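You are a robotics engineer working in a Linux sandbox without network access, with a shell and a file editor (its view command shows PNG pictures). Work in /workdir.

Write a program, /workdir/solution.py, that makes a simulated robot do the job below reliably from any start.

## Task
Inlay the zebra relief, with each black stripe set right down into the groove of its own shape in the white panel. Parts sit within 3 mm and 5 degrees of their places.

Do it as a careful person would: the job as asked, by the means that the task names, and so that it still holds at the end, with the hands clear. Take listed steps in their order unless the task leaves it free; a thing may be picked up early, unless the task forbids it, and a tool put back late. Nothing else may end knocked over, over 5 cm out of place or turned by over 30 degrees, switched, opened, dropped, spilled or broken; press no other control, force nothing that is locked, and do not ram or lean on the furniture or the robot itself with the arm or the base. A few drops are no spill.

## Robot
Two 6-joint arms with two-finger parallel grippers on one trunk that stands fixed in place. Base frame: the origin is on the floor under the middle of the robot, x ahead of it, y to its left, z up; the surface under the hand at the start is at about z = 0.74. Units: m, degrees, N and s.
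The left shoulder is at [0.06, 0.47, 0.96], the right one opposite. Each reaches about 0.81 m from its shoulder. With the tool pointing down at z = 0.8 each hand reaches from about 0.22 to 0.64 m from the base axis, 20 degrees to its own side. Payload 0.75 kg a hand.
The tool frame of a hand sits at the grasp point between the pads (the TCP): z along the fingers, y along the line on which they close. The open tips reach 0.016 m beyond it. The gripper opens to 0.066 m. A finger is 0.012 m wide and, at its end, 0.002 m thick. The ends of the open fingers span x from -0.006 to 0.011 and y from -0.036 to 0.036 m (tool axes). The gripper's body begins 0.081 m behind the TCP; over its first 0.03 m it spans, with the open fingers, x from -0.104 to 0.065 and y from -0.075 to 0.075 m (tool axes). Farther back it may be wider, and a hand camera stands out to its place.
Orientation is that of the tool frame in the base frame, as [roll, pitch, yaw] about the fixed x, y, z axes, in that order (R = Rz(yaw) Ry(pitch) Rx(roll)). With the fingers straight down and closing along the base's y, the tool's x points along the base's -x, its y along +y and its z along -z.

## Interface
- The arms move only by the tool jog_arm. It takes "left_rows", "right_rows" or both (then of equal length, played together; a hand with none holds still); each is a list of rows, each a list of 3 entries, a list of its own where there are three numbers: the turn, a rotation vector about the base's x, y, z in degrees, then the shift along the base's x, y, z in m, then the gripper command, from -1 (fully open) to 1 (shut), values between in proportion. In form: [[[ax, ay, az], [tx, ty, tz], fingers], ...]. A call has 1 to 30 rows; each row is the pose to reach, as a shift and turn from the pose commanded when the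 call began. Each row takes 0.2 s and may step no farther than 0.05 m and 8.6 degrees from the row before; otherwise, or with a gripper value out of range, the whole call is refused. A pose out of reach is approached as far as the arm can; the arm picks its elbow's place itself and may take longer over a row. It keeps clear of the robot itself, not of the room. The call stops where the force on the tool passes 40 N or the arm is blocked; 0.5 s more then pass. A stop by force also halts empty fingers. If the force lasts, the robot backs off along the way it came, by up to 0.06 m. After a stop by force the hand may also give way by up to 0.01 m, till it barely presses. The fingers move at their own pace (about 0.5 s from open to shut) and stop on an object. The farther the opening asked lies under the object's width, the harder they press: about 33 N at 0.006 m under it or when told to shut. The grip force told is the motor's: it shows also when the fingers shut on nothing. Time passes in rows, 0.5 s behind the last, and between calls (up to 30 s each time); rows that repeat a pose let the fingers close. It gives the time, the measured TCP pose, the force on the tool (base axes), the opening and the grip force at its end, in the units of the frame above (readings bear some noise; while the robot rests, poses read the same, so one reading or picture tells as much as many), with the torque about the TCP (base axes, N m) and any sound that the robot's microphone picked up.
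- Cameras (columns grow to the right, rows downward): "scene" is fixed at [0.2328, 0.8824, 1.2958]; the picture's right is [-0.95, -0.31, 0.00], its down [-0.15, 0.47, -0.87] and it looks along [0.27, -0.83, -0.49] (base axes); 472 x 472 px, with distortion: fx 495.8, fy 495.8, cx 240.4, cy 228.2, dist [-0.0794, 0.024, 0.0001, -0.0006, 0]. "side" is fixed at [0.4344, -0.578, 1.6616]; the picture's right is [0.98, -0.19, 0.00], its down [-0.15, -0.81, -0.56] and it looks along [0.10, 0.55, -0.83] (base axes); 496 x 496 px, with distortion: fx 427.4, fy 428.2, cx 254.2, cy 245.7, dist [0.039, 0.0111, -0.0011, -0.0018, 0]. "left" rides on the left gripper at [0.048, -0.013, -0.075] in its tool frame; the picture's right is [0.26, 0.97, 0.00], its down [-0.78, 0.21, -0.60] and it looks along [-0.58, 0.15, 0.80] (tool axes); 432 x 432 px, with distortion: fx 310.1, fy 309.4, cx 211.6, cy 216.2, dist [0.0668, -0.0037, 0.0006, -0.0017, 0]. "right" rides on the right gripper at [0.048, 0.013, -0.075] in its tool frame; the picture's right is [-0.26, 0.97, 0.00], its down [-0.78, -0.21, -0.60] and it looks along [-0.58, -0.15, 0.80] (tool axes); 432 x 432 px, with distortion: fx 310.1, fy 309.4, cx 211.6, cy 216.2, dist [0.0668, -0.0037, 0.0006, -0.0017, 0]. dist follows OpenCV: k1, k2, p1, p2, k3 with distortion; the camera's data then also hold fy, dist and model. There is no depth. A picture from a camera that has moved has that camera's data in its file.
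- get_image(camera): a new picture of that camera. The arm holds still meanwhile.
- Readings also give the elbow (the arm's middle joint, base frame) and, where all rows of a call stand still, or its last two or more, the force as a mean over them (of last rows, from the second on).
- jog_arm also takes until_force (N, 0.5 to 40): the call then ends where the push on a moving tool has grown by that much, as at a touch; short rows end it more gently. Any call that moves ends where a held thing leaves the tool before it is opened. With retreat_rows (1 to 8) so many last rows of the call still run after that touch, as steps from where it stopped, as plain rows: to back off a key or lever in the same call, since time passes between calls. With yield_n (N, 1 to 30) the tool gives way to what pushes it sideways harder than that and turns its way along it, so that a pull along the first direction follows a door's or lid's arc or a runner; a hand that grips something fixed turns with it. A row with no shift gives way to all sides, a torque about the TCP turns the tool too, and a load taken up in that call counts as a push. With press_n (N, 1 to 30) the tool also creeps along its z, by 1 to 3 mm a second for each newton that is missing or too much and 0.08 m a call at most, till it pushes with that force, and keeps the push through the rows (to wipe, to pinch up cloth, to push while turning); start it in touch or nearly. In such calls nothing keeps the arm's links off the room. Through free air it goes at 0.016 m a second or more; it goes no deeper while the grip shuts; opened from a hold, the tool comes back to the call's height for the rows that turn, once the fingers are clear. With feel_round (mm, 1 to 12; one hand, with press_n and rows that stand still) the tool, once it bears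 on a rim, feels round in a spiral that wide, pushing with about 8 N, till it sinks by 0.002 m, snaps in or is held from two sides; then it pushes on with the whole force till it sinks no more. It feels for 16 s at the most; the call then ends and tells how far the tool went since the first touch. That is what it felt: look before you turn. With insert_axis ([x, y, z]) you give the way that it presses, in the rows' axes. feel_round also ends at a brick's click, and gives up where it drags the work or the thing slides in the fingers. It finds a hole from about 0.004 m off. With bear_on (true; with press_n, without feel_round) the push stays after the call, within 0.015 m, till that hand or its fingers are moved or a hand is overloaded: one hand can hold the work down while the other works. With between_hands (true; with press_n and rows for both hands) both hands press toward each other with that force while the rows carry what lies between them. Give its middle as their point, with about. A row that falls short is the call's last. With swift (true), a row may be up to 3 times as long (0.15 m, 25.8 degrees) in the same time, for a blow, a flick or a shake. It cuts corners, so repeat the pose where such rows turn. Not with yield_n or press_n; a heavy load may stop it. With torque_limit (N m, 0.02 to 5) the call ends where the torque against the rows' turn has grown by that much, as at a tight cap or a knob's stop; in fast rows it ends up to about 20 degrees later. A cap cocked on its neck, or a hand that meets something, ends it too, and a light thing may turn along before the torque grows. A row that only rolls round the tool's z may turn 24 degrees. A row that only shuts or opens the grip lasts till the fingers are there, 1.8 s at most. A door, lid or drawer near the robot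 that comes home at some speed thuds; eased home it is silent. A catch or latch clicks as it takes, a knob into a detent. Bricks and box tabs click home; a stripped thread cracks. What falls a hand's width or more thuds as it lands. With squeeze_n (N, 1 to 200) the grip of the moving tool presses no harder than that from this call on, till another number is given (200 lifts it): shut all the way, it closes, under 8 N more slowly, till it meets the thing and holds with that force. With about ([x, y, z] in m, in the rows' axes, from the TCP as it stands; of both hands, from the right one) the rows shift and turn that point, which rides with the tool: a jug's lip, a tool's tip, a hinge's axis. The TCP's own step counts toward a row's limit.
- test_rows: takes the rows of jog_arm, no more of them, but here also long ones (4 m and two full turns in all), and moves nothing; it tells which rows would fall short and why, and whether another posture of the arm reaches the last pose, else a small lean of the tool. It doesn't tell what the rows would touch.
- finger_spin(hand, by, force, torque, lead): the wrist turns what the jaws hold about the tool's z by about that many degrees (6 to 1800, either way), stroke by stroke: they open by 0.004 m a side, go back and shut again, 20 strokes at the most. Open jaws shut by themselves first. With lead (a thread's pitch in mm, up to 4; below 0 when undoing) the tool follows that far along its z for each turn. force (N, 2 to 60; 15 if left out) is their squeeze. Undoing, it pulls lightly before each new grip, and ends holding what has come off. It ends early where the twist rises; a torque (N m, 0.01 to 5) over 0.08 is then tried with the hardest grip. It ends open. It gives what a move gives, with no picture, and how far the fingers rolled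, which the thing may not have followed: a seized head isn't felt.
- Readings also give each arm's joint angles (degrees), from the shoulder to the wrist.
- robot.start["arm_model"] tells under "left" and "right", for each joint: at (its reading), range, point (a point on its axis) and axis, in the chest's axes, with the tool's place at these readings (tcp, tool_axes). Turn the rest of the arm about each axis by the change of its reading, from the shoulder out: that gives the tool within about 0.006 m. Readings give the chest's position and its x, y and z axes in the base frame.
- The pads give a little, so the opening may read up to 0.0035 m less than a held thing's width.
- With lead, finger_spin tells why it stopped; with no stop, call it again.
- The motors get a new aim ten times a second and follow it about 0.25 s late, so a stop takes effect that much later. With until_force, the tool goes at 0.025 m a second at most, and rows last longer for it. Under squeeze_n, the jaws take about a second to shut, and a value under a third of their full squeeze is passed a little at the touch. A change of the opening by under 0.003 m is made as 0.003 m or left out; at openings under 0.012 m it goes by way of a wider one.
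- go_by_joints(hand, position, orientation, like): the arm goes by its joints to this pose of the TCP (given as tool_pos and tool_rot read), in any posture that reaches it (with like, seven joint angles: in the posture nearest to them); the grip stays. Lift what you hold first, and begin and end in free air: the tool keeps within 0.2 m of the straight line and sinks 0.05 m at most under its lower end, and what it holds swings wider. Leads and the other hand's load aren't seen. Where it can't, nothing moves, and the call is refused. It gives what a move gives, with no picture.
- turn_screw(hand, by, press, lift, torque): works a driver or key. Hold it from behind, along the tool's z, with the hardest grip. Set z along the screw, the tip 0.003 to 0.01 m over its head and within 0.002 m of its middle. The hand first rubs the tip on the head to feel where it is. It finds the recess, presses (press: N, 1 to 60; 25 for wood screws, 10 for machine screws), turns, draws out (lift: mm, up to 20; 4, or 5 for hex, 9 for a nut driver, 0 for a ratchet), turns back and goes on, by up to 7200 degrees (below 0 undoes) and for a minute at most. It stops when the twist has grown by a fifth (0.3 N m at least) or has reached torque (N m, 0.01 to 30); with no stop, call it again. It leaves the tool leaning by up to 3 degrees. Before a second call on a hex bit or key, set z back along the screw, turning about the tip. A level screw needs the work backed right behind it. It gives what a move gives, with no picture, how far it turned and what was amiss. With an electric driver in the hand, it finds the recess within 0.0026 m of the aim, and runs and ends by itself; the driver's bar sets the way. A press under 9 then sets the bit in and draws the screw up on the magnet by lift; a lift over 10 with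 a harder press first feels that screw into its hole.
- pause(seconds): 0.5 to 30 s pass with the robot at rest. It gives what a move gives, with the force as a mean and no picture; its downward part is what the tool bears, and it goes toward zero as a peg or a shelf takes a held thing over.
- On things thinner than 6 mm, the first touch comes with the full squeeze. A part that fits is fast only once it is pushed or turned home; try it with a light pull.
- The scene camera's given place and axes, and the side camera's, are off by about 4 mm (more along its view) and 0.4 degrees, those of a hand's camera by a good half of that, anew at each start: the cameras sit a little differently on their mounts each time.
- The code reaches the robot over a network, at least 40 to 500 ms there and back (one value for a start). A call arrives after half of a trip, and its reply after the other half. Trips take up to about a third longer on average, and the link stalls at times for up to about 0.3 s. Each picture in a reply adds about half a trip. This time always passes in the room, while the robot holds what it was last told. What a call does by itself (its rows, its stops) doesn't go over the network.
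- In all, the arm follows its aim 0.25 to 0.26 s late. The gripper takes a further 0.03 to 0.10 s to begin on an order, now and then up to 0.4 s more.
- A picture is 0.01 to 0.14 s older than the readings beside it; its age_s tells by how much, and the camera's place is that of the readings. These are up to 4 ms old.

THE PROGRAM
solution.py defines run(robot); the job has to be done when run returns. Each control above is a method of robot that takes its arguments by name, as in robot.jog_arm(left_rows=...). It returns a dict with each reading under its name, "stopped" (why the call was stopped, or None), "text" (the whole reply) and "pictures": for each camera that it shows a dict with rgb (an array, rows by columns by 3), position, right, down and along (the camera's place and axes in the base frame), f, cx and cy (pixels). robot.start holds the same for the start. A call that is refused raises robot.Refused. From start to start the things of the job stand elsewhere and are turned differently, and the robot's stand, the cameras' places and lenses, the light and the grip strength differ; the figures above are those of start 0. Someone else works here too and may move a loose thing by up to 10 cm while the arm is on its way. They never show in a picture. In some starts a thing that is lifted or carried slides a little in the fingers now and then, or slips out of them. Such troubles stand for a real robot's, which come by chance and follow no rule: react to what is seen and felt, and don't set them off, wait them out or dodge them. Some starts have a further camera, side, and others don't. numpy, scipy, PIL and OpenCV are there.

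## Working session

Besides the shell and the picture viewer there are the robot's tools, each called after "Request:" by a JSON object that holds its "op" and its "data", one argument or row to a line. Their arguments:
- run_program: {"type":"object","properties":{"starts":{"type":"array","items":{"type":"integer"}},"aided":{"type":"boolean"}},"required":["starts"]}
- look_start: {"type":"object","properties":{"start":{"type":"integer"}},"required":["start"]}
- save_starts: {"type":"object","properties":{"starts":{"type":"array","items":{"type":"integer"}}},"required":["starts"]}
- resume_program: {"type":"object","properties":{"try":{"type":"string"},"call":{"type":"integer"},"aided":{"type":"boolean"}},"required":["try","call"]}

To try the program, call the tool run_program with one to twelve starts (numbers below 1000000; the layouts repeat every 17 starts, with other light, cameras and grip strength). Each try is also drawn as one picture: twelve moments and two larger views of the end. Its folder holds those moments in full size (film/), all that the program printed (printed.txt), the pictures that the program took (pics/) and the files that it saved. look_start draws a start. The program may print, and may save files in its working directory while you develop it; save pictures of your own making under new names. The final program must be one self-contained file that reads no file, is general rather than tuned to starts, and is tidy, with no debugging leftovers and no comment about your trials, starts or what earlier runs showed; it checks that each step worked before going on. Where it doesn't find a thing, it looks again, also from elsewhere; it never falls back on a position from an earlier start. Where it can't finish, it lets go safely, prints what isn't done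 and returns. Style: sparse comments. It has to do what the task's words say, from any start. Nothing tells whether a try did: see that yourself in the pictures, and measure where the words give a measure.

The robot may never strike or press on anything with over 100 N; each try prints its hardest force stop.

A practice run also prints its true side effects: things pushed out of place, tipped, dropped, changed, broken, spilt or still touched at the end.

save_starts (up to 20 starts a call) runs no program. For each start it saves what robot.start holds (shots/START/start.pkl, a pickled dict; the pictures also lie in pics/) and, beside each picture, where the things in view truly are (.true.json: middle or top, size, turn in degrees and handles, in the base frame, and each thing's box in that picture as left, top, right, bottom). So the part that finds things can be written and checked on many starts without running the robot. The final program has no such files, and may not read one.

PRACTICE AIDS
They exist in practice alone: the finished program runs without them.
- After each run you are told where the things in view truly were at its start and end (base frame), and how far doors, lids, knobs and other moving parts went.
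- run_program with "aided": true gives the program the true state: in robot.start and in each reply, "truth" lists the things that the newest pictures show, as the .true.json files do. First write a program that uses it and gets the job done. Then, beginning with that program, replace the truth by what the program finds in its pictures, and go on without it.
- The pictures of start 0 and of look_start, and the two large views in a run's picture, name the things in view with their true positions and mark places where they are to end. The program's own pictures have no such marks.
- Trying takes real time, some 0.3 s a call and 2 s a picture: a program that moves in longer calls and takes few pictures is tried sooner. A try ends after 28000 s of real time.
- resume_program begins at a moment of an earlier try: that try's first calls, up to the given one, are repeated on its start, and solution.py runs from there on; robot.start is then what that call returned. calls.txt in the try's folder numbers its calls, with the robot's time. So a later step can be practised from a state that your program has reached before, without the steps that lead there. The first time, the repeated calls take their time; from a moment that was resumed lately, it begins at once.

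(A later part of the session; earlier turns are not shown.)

```bash
cd /workdir; cat src/a_geom.py src/b_kit.py src/c_vision.py | cut -c1-160
```

```text
"""Inlays the zebra relief.

The hand cameras calibrate both arms on the panel and tell the stripes apart by their outlines. The panel is drawn
within reach, each stripe is tapped down into its groove and checked by sight, and the panel is pushed back.
"""
from collections import Counter, namedtuple
from itertools import product

import cv2
import numpy as np
from scipy import optimize
from scipy.spatial import cKDTree
from scipy.spatial.transform import Rotation

MM = 0.001
DEG = np.pi / 180
UP = np.array([0.0, 0.0, 1.0])
TABLE = 0.74
CRUISE = TABLE + 0.065
MOVES, VIEWS, QUALITY, NOTES = [], [], {}, []  #DBG
def note(*a): NOTES.append((MOVES[-1][-1] if MOVES else 0, len(VIEWS), *a))  #DBG


# ---------------------------------------------------------------- geometry

def frame(R=np.eye(3), p=(0, 0, 0)):
    R, p = np.asarray(R, float), np.asarray(p, float)
    T = np.zeros(np.broadcast_shapes(R.shape[:-2], p.shape[:-1]) + (4, 4))
    T[..., :3, :3], T[..., :3, 3], T[..., 3, 3] = R, p, 1
    return T


def shift(x=0.0, y=0.0, z=0.0):
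    return frame(p=(x, y, z))


def turn(axis, angle):
    """Rotation (or rotations) about x, y or z, given as 0, 1 or 2."""
    angle = np.asarray(angle, float)
    T = np.zeros(angle.shape + (4, 4)) + np.eye(4)
    i, j = (axis + 1) % 3, (axis + 2) % 3
    T[..., i, i] = T[..., j, j] = np.cos(angle)
    T[..., j, i], T[..., i, j] = np.sin(angle), -np.sin(angle)
    return T


def flat(x, y, yaw, z):
    return shift(x, y, z) @ turn(2, yaw)


def level(T, z):
    return flat(*T[:2, 3], heading(T), z)


def inverse(T):
    R = np.swapaxes(T[..., :3, :3], -1, -2)
    return frame(R, -(R @ T[..., :3, 3:])[..., 0])


def apply(T, points):
    return points @ np.swapaxes(T[..., :3, :3], -1, -2) + T[..., None, :3, 3]


def twist(v):
    return frame(Rotation.from_rotvec(v[:3]).as_matrix(), v[3:])


def untwist(T):
    return np.r_[Rotation.from_matrix(T[:3, :3]).as_rotvec(), T[:3, 3]]


def heading(T):
    return np.arctan2(T[1, 0], T[0, 0])


def norm(v):
    return np.linalg.norm(v, axis=-1)


def unit(v):
    return v / (norm(v)[..., None] + 1e-12)


def downward(position, yaw, lean=0.0, tilt=0.0):
    """Tool pointing down, its camera behind it as seen along yaw; lean swings the tips forward, tilt sideways."""
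    return frame(p=position) @ turn(2, yaw) @ turn(0, tilt) @ turn(1, np.pi - np.asarray(lean))


def attitude(T):
    """Yaw, lean and tilt of a tool that points roughly down."""
    return np.arctan2([-T[0, 1], -T[2, 0], T[2, 1]], [T[1, 1], -T[2, 2], norm(T[:2, 1])])


def wrapped(angle):
    return (angle + np.pi) % (2 * np.pi) - np.pi


def raised(T, height):
    return shift(z=height) @ T


# ---------------------------------------------------------------- the kit

# Centre lines of the grooves (x, y in mm from the middle of the panel's top), wide end first.
CENTRE_LINES = [
    [87.51, 126.09, 77.79, 121.58, 67.25, 120.33, 56.16, 123.91, 47.67, 127.65],
    [87.22, 91.75, 74.36, 87.66, 62.42, 85.15, 49.75, 85.80, 37.45, 88.76, 26.26, 94.33, 17.75, 103.58, 12.06,
     114.86, 6.83, 126.45],
    [87.09, 55.90, 75.09, 52.89, 63.06, 50.48, 50.81, 50.44, 38.48, 52.80, 26.49, 53.99, 14.81, 50.83, 3.70,
     45.55],
    [87.02, 21.04, 74.44, 18.52, 62.95, 16.20, 51.92, 13.58, 40.67, 10.94, 29.42, 6.97, 20.00, -0.01, 13.01,
     -9.42, 8.28, -20.18, 6.65, -31.55, 6.24, -43.89],
    [60.10, -125.38, 55.14, -113.73, 50.08, -101.93, 46.38, -89.64, 43.70, -77.14, 42.27, -64.29, 43.49, -51.68,
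     48.08, -39.74, 55.45, -29.24, 65.51, -21.60, 77.03, -17.64, 90.04, -14.24],
    [89.35, -55.45, 80.85, -64.01, 78.68, -75.69, 81.41, -87.51, 86.42, -98.56, 93.57, -108.56],
    [22.00, -125.41, 17.95, -116.54, 13.78, -105.34, 11.27, -93.85, 9.67, -83.91],
    [-28.23, 124.42, -24.41, 115.26, -21.10, 104.59, -20.71, 93.46, -21.74, 83.92],
    [-15.80, -125.34, -20.97, -112.86, -24.96, -100.94, -27.10, -88.19, -27.90, -75.03, -28.05, -62.43, -27.99,
     -50.34, -27.90, -38.16, -27.33, -25.58, -25.81, -12.87, -22.66, -0.66, -18.26, 12.14],
    [-63.89, 124.61, -57.48, 112.16, -53.74, 99.52, -54.82, 85.54, -55.07, 72.63, -49.57, 60.42, -42.07, 49.37],
    [-58.97, 15.12, -61.55, 3.43, -63.00, -8.16, -62.05, -19.95, -60.40, -31.42, -60.28, -43.06, -62.32, -54.49,
     -65.18, -66.01],
    [-58.48, -125.63, -64.79, -114.04, -74.71, -105.82, -86.31, -99.75, -92.50, -88.37, -95.84, -75.82],
    [-91.44, 87.11, -89.57, 73.59, -89.03, 61.49, -90.59, 48.98, -92.82, 36.89, -94.25, 24.71, -94.95, 12.56,
     -95.40, 0.41, -95.84, -12.02],
]
PANEL_HALF = np.array([0.115, 0.150])
PANEL_TOP = TABLE + 0.022
DEPTH, PLAY = 5 * MM, 1.08 * MM


def ribs(index, inset=0.0):
    """Middles, cross directions and half widths of the sections along a groove, its rounded ends included."""
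    line = np.reshape(CENTRE_LINES[index], (-1, 2)) * MM
    along = unit(np.gradient(line, axis=0))
    head, tail = np.array([5.68, 3.64]) * MM, np.array([3.01, 4.73]) * MM
    middle = np.vstack([line[0] - np.outer(head - inset * np.array([0.85, 0.45]), along[0]), line,
                        line[-1] + np.outer(tail - inset * np.array([0.25, 0.75]), along[-1])])
    across = np.pad(along, ((2, 2), (0, 0)), "edge")[:, ::-1] * [-1, 1]
    half = np.r_[3.87, 7.04, np.linspace(8.75, 5.68, len(line)), 4.51, 2.42] * MM
    return middle, across, half - inset * np.r_[1, 0.9, np.ones(len(line)), 0.85, 0.35]


def along_ring(corners, step):
    """Points along a counter-clockwise polygon, with their outward normals."""
    points, normals = [], []
    for a, b in zip(corners, np.roll(corners, -1, 0)):
        n = max(1, round(norm(b - a) / step))
        points.append(a + np.outer((np.arange(n) + 0.5) / n, b - a))
        normals.append(np.tile(unit(b - a)[::-1] * [1, -1], (n, 1)))
    return np.vstack(points), np.vstack(normals)


def lifted(points, z=0.0):
    return np.c_[points, np.full(len(points), z)]


def groove(index):
    middle, across, half = ribs(index)
    return np.vstack([middle - half[:, None] * across, (middle + half[:, None] * across)[::-1]])


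GROOVES = [groove(i) for i in range(len(CENTRE_LINES))]
BORDER = PANEL_HALF * [[1, 1], [-1, 1], [-1, -1], [1, -1]]


class Panel:
    """The edges of the panel's white top and the silhouettes of the inlaid stripes; normals point to the white."""
    glint, inverted = 0.0, 0.0

    def __init__(self, inlaid=None, without=None):
        self.inlaid = {index: pose for index, pose in (inlaid or {}).items() if index != without}
        rings = [along_ring(ring, 2.5 * MM) for index, ring in enumerate(GROOVES)
                 if index not in self.inlaid and index != without]
        self.points, self.normals = (lifted(np.vstack(part)) for part in zip(*rings, along_ring(BORDER[::-1], 4 * MM)))

    def outline(self, view, pose):
        covered = view.draw([solid for i, T in self.inlaid.items() for solid in STRIPES[i].solids(pose @ T)])
        clear = ~view.at(covered, view.project(apply(pose, self.points - MM * self.normals)))
        parts = [(self.points[clear], np.cross(UP, self.normals[clear]), self.normals[clear])]
        for index, T in self.inlaid.items():
            points, tangents, normals = SUNKEN[index].outline(view, pose @ T, covered)
            parts.append((apply(T, points[::2]), tangents[::2] @ T[:3, :3].T, normals[::2] @ T[:3, :3].T))
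        points, tangents, normals = map(np.vstack, zip(*parts))
        clear = ~view.at(covered, view.project(apply(pose, points + 2 * MM * normals)))
        return points[clear], tangents[clear], normals[clear]


class Stripe:
    """A stripe in the panel's axes, its underside at z = 0; its outline is its silhouette above `floor`."""
    glint, inverted = 1.6 * MM, 0.6

    def __init__(self, index, floor=-1.0):
        self.floor = floor
        middle, across, half = ribs(index, PLAY)
        top = np.r_[13, 16, np.linspace(18, 17.5, len(half) - 4), 16, 13] * MM
        dome = np.pad(np.linspace(4.9, 3.7, len(half) - 4), 2, "edge") * MM
        ys = np.outer(half, [1, 1, 0.88, 0.55, 0, -0.55, -0.88, -1, -1])
        zs = np.pad(top[:, None] - np.outer(dome, [1, 0.5, 0.13, 0, 0.13, 0.5, 1]), ((0, 0), (1, 1)))
        self.centre = np.r_[np.average(middle[2:-2], 0, half[2:-2]), 0]
        self.line, self.half = lifted(middle) - self.centre, half
        self.sections = np.dstack([middle[:, None] + ys[..., None] * across[:, None], zs]) - self.centre
        self.corners, self.chord = self.sections.reshape(-1, 3), self.line[-1] - self.line[0]
        ring = np.vstack([self.sections[:, 0, :2], self.sections[::-1, -1, :2]])
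        self.rim = lifted(along_ring(ring, 4 * MM)[0], 15 * MM)
        self.seat = shift(*self.centre[:2], -DEPTH)
        self.trace()

    def trace(self):
        v, w = self.sections, np.roll(self.sections, -1, 1)
        faces = unit(np.cross(v[1:] - w[:-1], v[:-1] - w[1:]))
        ends = [np.broadcast_to(unit(v[i].mean(0) * [1, 1, 0] - v[j].mean(0) * [1, 1, 0]), v[:1].shape)
                for i, j in ((0, 1), (-1, -2))]
        ringed = np.vstack([ends[0], faces, ends[1]])
        groups = [(v[:-1], v[1:], faces, np.roll(faces, 1, 1)), (v, w, ringed[1:], ringed[:-1])]
        a, b, left, right = (np.vstack([part.reshape(-1, 3) for part in parts]) for parts in zip(*groups))
        count = np.ceil(norm(b - a) / (2.5 * MM)).astype(int)
        edge = np.repeat(np.arange(len(a)), count)
        share = np.concatenate([(np.arange(n) + 0.5) / n for n in count])
        self.points = a[edge] + share[:, None] * (b - a)[edge]
        self.tangents, self.faces = unit(b - a)[edge], np.stack([left[edge], right[edge]])

    def postures(self):
        """The stripe upright and rolled about its chord, each time resting on the origin."""
        for roll in np.arange(0, 360, 45) * DEG:
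            pose = turn(0, roll) @ turn(2, -np.arctan2(self.chord[1], self.chord[0]))
            corners = apply(pose, self.corners)
            yield shift(*-corners[:, :2].mean(0), -corners[:, 2].min()) @ pose

    def solids(self, pose):
        placed = apply(pose, self.sections)
        return np.concatenate([placed[:-1], placed[1:]], 1)

    def outline(self, view, pose, covered=None):
        eye = (inverse(pose) @ view.pose)[:3, 3]
        facing = (self.faces * (eye - self.points)).sum(2) > 0
        rim = (facing[0] != facing[1]) & (self.points[:, 2] > self.floor)
        points, tangents, outward = self.points[rim], self.tangents[rim], self.faces[:, rim].sum(0)
        aside = unit(np.cross(tangents, eye - points))
        aside *= np.sign((aside * outward).sum(1))[:, None]
        beside = points + aside * 1.5 * norm(eye - points)[:, None] / view.focal[0]
        covered = view.draw(self.solids(pose)) if covered is None else covered
        clear = ~view.at(covered, view.project(apply(pose, beside)))
        return points[clear], tangents[clear], aside[clear]


STRIPES = [Stripe(i) for i in range(len(GROOVES))]
SUNKEN = [Stripe(i, DEPTH + 2 * MM) for i in range(len(GROOVES))]

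FINGER = np.array([[7.8, 0.4, 16], [-3.3, 0.4, 16], [7.8, 2.2, 16], [-3.3, 2.2, 16],
                   [22.5, 6.5, -52], [-21, 5.2, -55], [22, 32, -52], [-21, 32, -55]]) * MM
KNUCKLE = np.array([[x, y, z] for y in (7, 32)
                    for x, z in ((19, -38), (24.5, -44), (27, -52), (24, -60), (0, -65), (0, -38))]) * MM
BODY = np.array([[x, y, z] for z in (-81, -125) for x, y in
                 ((-104, -45), (-104, 45), (-45, -75), (-45, 75), (45, -75), (45, 75), (70, -45), (70, 45))]) * MM
TIP = np.array([2.3, 0, 16]) * MM


def fingers(opening, parts=(FINGER, KNUCKLE)):
    return [(part + [0, opening / 2, 0]) * [1, side, 1] for side in (1, -1) for part in parts]


# ---------------------------------------------------------------- vision

BLEED = 0.2  # pixels by which blur lets the light eat into black edges, until it is measured


def sample(image, uv):
    if not uv.size:
        return np.zeros(uv.shape[:-1] + image.shape[2:])
    image = image.astype(np.float32, copy=False)
    return cv2.remap(image, uv.astype(np.float32), None, cv2.INTER_LINEAR, borderMode=cv2.BORDER_REPLICATE)


def camera_pose(picture):
    u, _, vt = np.linalg.svd(np.column_stack([picture["right"], picture["down"], picture["along"]]))
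    return frame(u @ vt, picture["position"])


class View:
    def __init__(self, picture):
        self.rgb = np.ascontiguousarray(picture["rgb"], np.uint8)
        self.focal = np.array([picture["f"], picture.get("fy", picture["f"])])
        self.centre = np.array([picture["cx"], picture["cy"]])
        self.dist = np.array(picture.get("dist", np.zeros(5)), float)
        self.pose = camera_pose(picture)
        self.hand = np.zeros(self.rgb.shape[:2], bool)
        self.dulled, self.bleed = {}, BLEED

    def pixels(self, local):
        depth = np.maximum(local[..., 2], 2 * MM)
        x, y = local[..., 0] / depth, local[..., 1] / depth
        r = np.minimum(x * x + y * y, 1.5)
        k1, k2, p1, p2, k3 = self.dist
        gain = 1 + r * (k1 + r * (k2 + r * k3))
        xy = np.clip(x * y, -1, 1)
        uv = np.stack([x * gain + 2 * p1 * xy + p2 * (r + 2 * np.minimum(x * x, r)),
                       y * gain + 2 * p2 * xy + p1 * (r + 2 * np.minimum(y * y, r))], -1)
        return np.clip(uv * self.focal + self.centre, -2e4, 2e4)

    def project(self, points):
        return self.pixels((points - self.pose[:3, 3]) @ self.pose[:3, :3])

    def inside(self, uv, margin=0):
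        return ((uv >= margin) & (uv <= np.array(self.hand.shape[::-1]) - 1 - margin)).all(-1)

    def at(self, mask, uv):
        """The mask's values at these pixels; true beyond the picture."""
        ij = np.clip(np.round(uv).astype(int), 0, np.array(mask.shape[::-1]) - 1)
        return mask[ij[..., 1], ij[..., 0]] | ~self.inside(uv, 1)

    def worth(self, points):
        """How well points are shown: from near and from above."""
        ray = self.pose[:3, 3] - points
        return np.maximum(ray[..., 2], 0) ** 4 / norm(ray) ** 6 / 10

    def draw(self, solids, grow=0):
        """The pixels covered by convex solids, each given by its corners."""
        mask = np.zeros(self.hand.shape, np.uint8)
        for corners in solids:
            hull = cv2.convexHull(np.round(self.project(corners) * 8).astype(np.int32))
            cv2.fillConvexPoly(mask, hull, 1, shift=3)
        return cv2.dilate(mask, disc(grow)) > 0

    def hiding(self, poses, grow):
        """The pixels covered by the hand or by stripes at these poses."""
        return self.hand | self.draw([solid for i, T in poses.items() for solid in STRIPES[i].solids(T)], grow)

    def edges(self, uv, normal, reach, glint, inverted):
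        """How far along each normal the best step in colour lies, and whether there is one.

        Highlights up to the radius `glint` are ignored; a step from light to dark counts by the share `inverted`.
        """
        if glint not in self.dulled:
            self.dulled[glint] = cv2.morphologyEx(self.rgb, cv2.MORPH_OPEN, disc(glint))
        steps = np.arange(-np.ceil(reach) - 4, np.ceil(reach) + 4.1, 0.5)
        at, aside = uv[:, None] + steps[:, None] * normal[:, None], normal[:, None, ::-1] * [1, -1]
        image = self.dulled[glint].astype(np.float32)
        line = sum(sample(image, at + d * aside) for d in (-1.5, 0, 1.5)) / 3
        rise = line[:, 4:] - line[:, :-4]
        sharp = rise[:, 4:-4] - (rise[:, 8:] + rise[:, :-8]) / 2
        strength = np.where((sharp * rise[:, 4:-4]).sum(-1) > 0, norm(sharp) / np.sqrt(3), 0)
        peak, light, steps = strength[:, 1:-1], line[:, 7:-7].mean(-1), steps[7:-7]
        score = np.where(sharp[:, 1:-1].sum(-1) > 0, 1, inverted) * np.sqrt(peak / (light + 25))
        score *= (peak >= strength[:, 2:]) & (peak > strength[:, :-2]) & (peak > 3 + 0.04 * light)
        rows, best = np.arange(len(uv)), (score * np.exp(-0.5 * (steps / reach) ** 2)).argmax(1)
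        a, b, c = (strength[rows, best + i] for i in range(3))
        return steps[best] + 0.25 * (a - c) / np.minimum(a - 2 * b + c, -1e-6) + self.bleed, score[rows, best] > 0


class Fit:
    """The pose of a model whose outline lies on the edges in the views.

    `spread` tells how far it may stray from `guess`: turns about and shifts along its own axes.
    """

    def __init__(self, model, views, guess, spread, reaches, hidden=None):
        self.pose = guess
        hidden = hidden or [view.hand for view in views]
        prior = np.diag(1 / np.square(spread))
        for reach in reaches:
            parts = [self.measure(model, view, mask, reach) for view, mask in zip(views, hidden)]
            slope, offset, found, width, blur = (np.concatenate(part) for part in zip(*parts))
            strayed, step = untwist(inverse(guess) @ self.pose), np.zeros(6)
            for _ in range(4):
                weight = found / (1 + ((offset - slope @ step) / width) ** 2) ** 2 / (2 * width) ** 2
                self.information = slope.T @ (slope * weight[:, None]) + prior
                step = np.linalg.solve(self.information, slope.T @ (weight * offset) - prior @ strayed)
            self.pose = self.pose @ twist(step)
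        left = (offset - slope @ step)[found]
        misses, self.swell = np.abs(left) / blur[found], left[np.abs(left) < 1.5].sum() / (len(left) + 1)
        self.count = int((misses < 1.7).sum())
        self.share = self.count / max(len(found), 1)
        self.quality = np.exp(-0.5 * misses ** 2).sum() / (len(found) + 3)

    def measure(self, model, view, hidden, reach):
        points, tangents, outward = model.outline(view, self.pose)
        to_camera = inverse(view.pose) @ self.pose
        local = apply(to_camera, points)
        uv = view.pixels(local)
        slopes = np.stack([view.pixels(local + 1e-5 * axis) - uv for axis in to_camera[:3, :3].T], -1) / 1e-5
        normal = unit(np.einsum("nij,nj->ni", slopes, tangents))[:, ::-1] * [1, -1]
        gradient = np.einsum("ni,nij->nj", normal, slopes)
        facing = np.sign((gradient * outward).sum(1))[:, None]
        normal, gradient = normal * facing, gradient * facing
        usable = view.inside(uv, 3) & ~view.at(hidden, uv + 2.5 * normal) & ~view.at(view.hand, uv)
        points, uv, normal, gradient = points[usable], uv[usable], normal[usable], gradient[usable]
        scale = view.focal[0] / max(np.median(local[usable, 2]), 0.05) if usable.any() else 0
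        pixels = np.clip(reach * scale, 2, 30)
        offset, found = view.edges(uv, normal, pixels, round(model.glint * scale * (reach > 3 * MM)), model.inverted)
        width, blur = np.outer([pixels / 3, np.hypot(0.55, 0.2 * MM * scale)], np.ones(len(uv)))
        return np.c_[np.cross(points, gradient), gradient], offset, found, width, blur


def spread(tilt, yaw, slide, rise):
    return np.array([tilt * DEG, tilt * DEG, yaw * DEG, slide * MM, slide * MM, rise * MM])


def grid(x, y, z):
    return np.stack(np.broadcast_arrays(x[:, None], y[None], z), -1)


def relief(image, valid):
    blur = lambda a: cv2.GaussianBlur(a.astype(np.float32), (0, 0), 2.5)
    return (np.clip(image - blur(image * valid) / (blur(valid) + 1e-6), -0.3, 0.3) * valid).astype(np.float32)


def panel_guesses(view, yaws, cell=4 * MM):
    """Likely poses of the panel, by matching its pattern against the picture seen from above."""
    xs, ys = np.arange(0.1, 0.9, cell), np.arange(-0.5, 0.6, cell)
    uv = view.project(grid(xs, ys, PANEL_TOP))
    valid = ~view.at(view.hand, uv)
    seen = relief(np.log(sample(view.rgb, uv)[..., 2] + 10), valid)
    half = int(norm(PANEL_HALF) / cell) + 3
    found = []
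    for yaw in yaws:
        pattern = np.zeros((2 * half + 1,) * 2, np.uint8)
        for rings, value in (([BORDER], 255), (GROOVES, 0)):
            rings = [(ring @ turn(2, yaw)[:2, :2].T / cell + half)[:, ::-1] * 16 for ring in rings]
            cv2.fillPoly(pattern, [np.round(ring).astype(np.int32) for ring in rings], value, cv2.LINE_AA, 4)
        pattern = relief(pattern / 300, np.ones(pattern.shape))
        match = cv2.filter2D(seen, -1, pattern, borderType=cv2.BORDER_CONSTANT)
        i, j = np.unravel_index(match.argmax(), match.shape)
        found.append((match[i, j], flat(xs[i], ys[j], yaw, PANEL_TOP)))
    return [pose for _, pose in sorted(found, key=lambda f: -f[0])[:4]]


def track_panel(view, guess, model=Panel(), leeway=spread(4, 5, 20, 10)):
    fit = Fit(model, [view], guess, leeway, np.array([9, 9, 7, 7, 5, 5, 3, 2, 1, 0.6]) * MM)
    fit.good = fit.count > 60 and fit.share > 0.7
    return fit


def find_panel(view, yaws, *how):
    return max((track_panel(view, guess, *how) for guess in panel_guesses(view, yaws)), key=lambda fit: fit.count)


def on_panel(panel, points, margin=0.0):
    return (np.abs(apply(inverse(panel), points)[..., :2]) < PANEL_HALF + margin).all(-1)


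def disc(radius):
    return cv2.getStructuringElement(cv2.MORPH_ELLIPSE, (2 * radius + 1, 2 * radius + 1))


class Plan:
    """The views merged into a plan of the table: +1 where something narrow and black lies, -1 where not."""
    CELL, LIFT = 2.5 * MM, 9 * MM

    def __init__(self, views, panel, low=(0.1, -0.6), high=(0.85, 0.65)):
        self.points = grid(*(np.arange(a, b, self.CELL) for a, b in zip(low, high)), 0.0)
        self.points[..., 2] = np.where(on_panel(panel, self.points), PANEL_TOP, TABLE) + self.LIFT
        total, weights, top = 0.0, 0.02, on_panel(panel, self.points, -3 * MM)
        for view in views:
            uv = view.project(self.points)
            shown = ~view.at(view.hand, uv)
            light = cv2.morphologyEx(np.log(sample(view.rgb[..., :2].max(-1), uv) + 8), cv2.MORPH_OPEN, disc(1))
            framed = np.where(top & shown, light, light.max(where=top & shown, initial=0))
            on_table, on_top = (cv2.morphologyEx(image, cv2.MORPH_BLACKHAT, disc(9)) for image in (light, framed))
            weight, depth = shown * view.worth(self.points), np.where(top, on_top - 1.3, on_table - 0.65)
            total, weights = total + weight * np.clip(depth / 0.3, -1, 1), weights + weight
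        self.black = (total / weights).astype(np.float32)

    def footprint(self, index, pose, shape=None):
        """The cells under a stripe, on the plan or else on a patch of this shape around the origin."""
        mask = np.zeros(shape or self.black.shape, np.uint8)
        corner = -(np.array(shape) // 2) * self.CELL if shape else self.points[0, 0, :2]
        for solid in STRIPES[index].solids(pose):
            cells = np.round((solid[:, :2] - corner)[:, ::-1] / self.CELL * 16).astype(np.int32)
            cv2.fillConvexPoly(mask, cv2.convexHull(cells), 1, shift=4)
        return mask

    def claim(self, poses):
        """Takes the black of known stripes off the plan."""
        for index, pose in poses.items():
            self.black[cv2.dilate(self.footprint(index, pose), disc(1)) > 0] = -0.3

    def guesses(self, index, count, posture=np.eye(4)):
        """The poses at which a stripe's footprint covers the most black, with their scores."""
        size, found, kept = 2 * int(norm(STRIPES[index].corners).max() / self.CELL) + 11, [], []
        for yaw in np.arange(0, 360, 6) * DEG:
            inner = self.footprint(index, turn(2, yaw) @ posture, (size, size))
            outer = cv2.dilate(inner, disc(3)) - cv2.dilate(inner, disc(1))
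            match = cv2.filter2D(self.black, -1, inner / inner.sum() - outer / outer.sum()) / 2
            for i, j in np.argwhere((match > 0.3) & (match == cv2.dilate(match, disc(4)))):
                found.append((match[i, j], self.points[i, j], yaw))
        for score, point, yaw in sorted(found, key=lambda f: -f[0]):
            if len(kept) < count and all(norm(point - p) > 20 * MM or abs(wrapped(yaw - y)) > 1 for _, p, y in kept):
                kept.append((score, point, yaw))
        return [(score, flat(*point[:2], yaw, point[2] - self.LIFT) @ posture) for score, point, yaw in kept]


WIDE = np.array([12, 9, 7, 5, 3.5, 2.5, 1.5, 1, 0.7]) * MM


def fit_stripe(index, views, guess):
    """How well a stripe fits upright near a guess and its pose there, from the few views that show it best."""
    stripe = STRIPES[index]
    points, along = apply(guess, stripe.line + 9 * MM * UP), unit(stripe.chord) * 4 * MM
    shown = np.array([(~view.at(view.hand, view.project(points))).mean() for view in views])
    worth = shown ** 4 * [view.worth(guess[:3, 3]) for view in views] + 1e-9
    chosen = [i for i in np.argsort(worth)[::-1][:3] if worth[i] >= 0.25 * worth.max()]

    def fit_from(start, reaches):
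        fits = [Fit(stripe, [views[i]], start, spread(0.3, 8, 6, 0.5), reaches) for i in chosen]
        quality = np.array([fit.quality for fit in fits])
        return np.average(quality, weights=worth[chosen] ** 0.5), fits[np.argmax(quality ** 4 * worth[chosen])].pose

    best = fit_from(guess, WIDE)
    for start in (guess, best[1], best[1] @ shift(*along), best[1] @ shift(*-along)):
        if 0.4 < best[0] < 0.85:
            best = max(best, fit_from(start, WIDE[3:]), key=lambda fit: fit[0])
    return best


def fit_seated(index, views, seat, hidden):
    """A stripe's pose about its groove, be it right down, on the rim or up at one end."""
    stripe = SUNKEN[index]
    pitch = np.r_[np.cross(UP, stripe.chord) * DEPTH / norm(stripe.chord) ** 2, 0, 0, 0]
    starts = [seat, raised(seat, DEPTH), *(raised(seat, DEPTH / 2) @ twist(way * pitch) for way in (1, -1))]
    fits = []
    for start in starts:
        fits.append(Fit(stripe, views, start, spread(3, 3, 2, 2), WIDE[4:], hidden))
        if fits[0].quality > 0.8:
            break
    fit = max(fits, key=lambda fit: fit.quality)
    off = apply(inverse(seat) @ fit.pose, stripe.line) - stripe.line
    fit.off = off  #DBG
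    fit.good = fit.share > 0.72 and np.abs(off[:, 2]).max() < 1.8 * MM and norm(off[:, :2]).max() < 2.2 * MM
    return fit


def best_set(fits, plan):
    """Of fits (index, quality, pose), those that explain the most without sharing a stripe or a place."""
    if not fits:
        return {}
    gains = [(quality - 0.45) * norm(STRIPES[index].chord) for index, quality, _ in fits]
    cores = [cv2.erode(plan.footprint(index, pose), disc(1)).ravel() for index, _, pose in fits]
    shared = np.r_[np.unique(cores, axis=1).T, [[fit[0] == other[0] for fit in fits] for other in fits]]
    taken = optimize.milp(-np.array(gains), constraints=(shared, 0, 1), integrality=1, bounds=(0, 1)).x > 0.5
    QUALITY.update({f[0]: (f[1], fits) for f, take in zip(fits, taken) if take})  #DBG
    return {index: pose for (index, _, pose), take in zip(fits, taken) if take}


def identify(views, plan, wanted):
    """Poses of the wanted stripes that stand upright on the table; the long ones are claimed first."""
    fits, left = [], set(wanted)
    for shortest in (0.1, 0.07, 0):
        batch = {index for index in left if norm(STRIPES[index].chord) > shortest}
        fits += [(index, *fit_stripe(index, views, guess)) for index in batch
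                 for _, guess in plan.guesses(index, 8) if guess[2, 3] < TABLE + DEPTH]
        found, left = best_set([fit for fit in fits if fit[1] > 0.58], plan), left - batch
        plan.claim(found)
    return found


def any_guesses(plan, index):
    """Likely poses of a stripe that may have fallen, the likeliest first."""
    guesses = [guess for posture in STRIPES[index].postures() for guess in plan.guesses(index, 3, posture)]
    return [pose for _, pose in sorted(guesses, key=lambda guess: -guess[0])]


def fit_fallen(index, views, guesses, hidden):
    """The best fit of a stripe in any attitude, perhaps on top of others, or None; good if most of it shows."""
    fits = [Fit(STRIPES[index], views, raised(guess, lift), spread(20, 20, 8, 8), WIDE[1:], hidden)
            for guess in guesses for lift in ([0, 10 * MM] if guess[2, 3] > PANEL_TOP - MM else [0])]
    QUALITY['fallen'] = fits  #DBG
    fit = max(fits, key=lambda fit: (fit.quality - 0.4) * fit.count, default=None)
    note('fallen', index, fit and (fit.quality, fit.count, fit.pose))  #DBG
    if fit is None or fit.quality < 0.5 or fit.count < 60:
        return None
    fit.good = fit.count > 0.58 * len(views) * norm(STRIPES[index].chord) / MM
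    return fit
```

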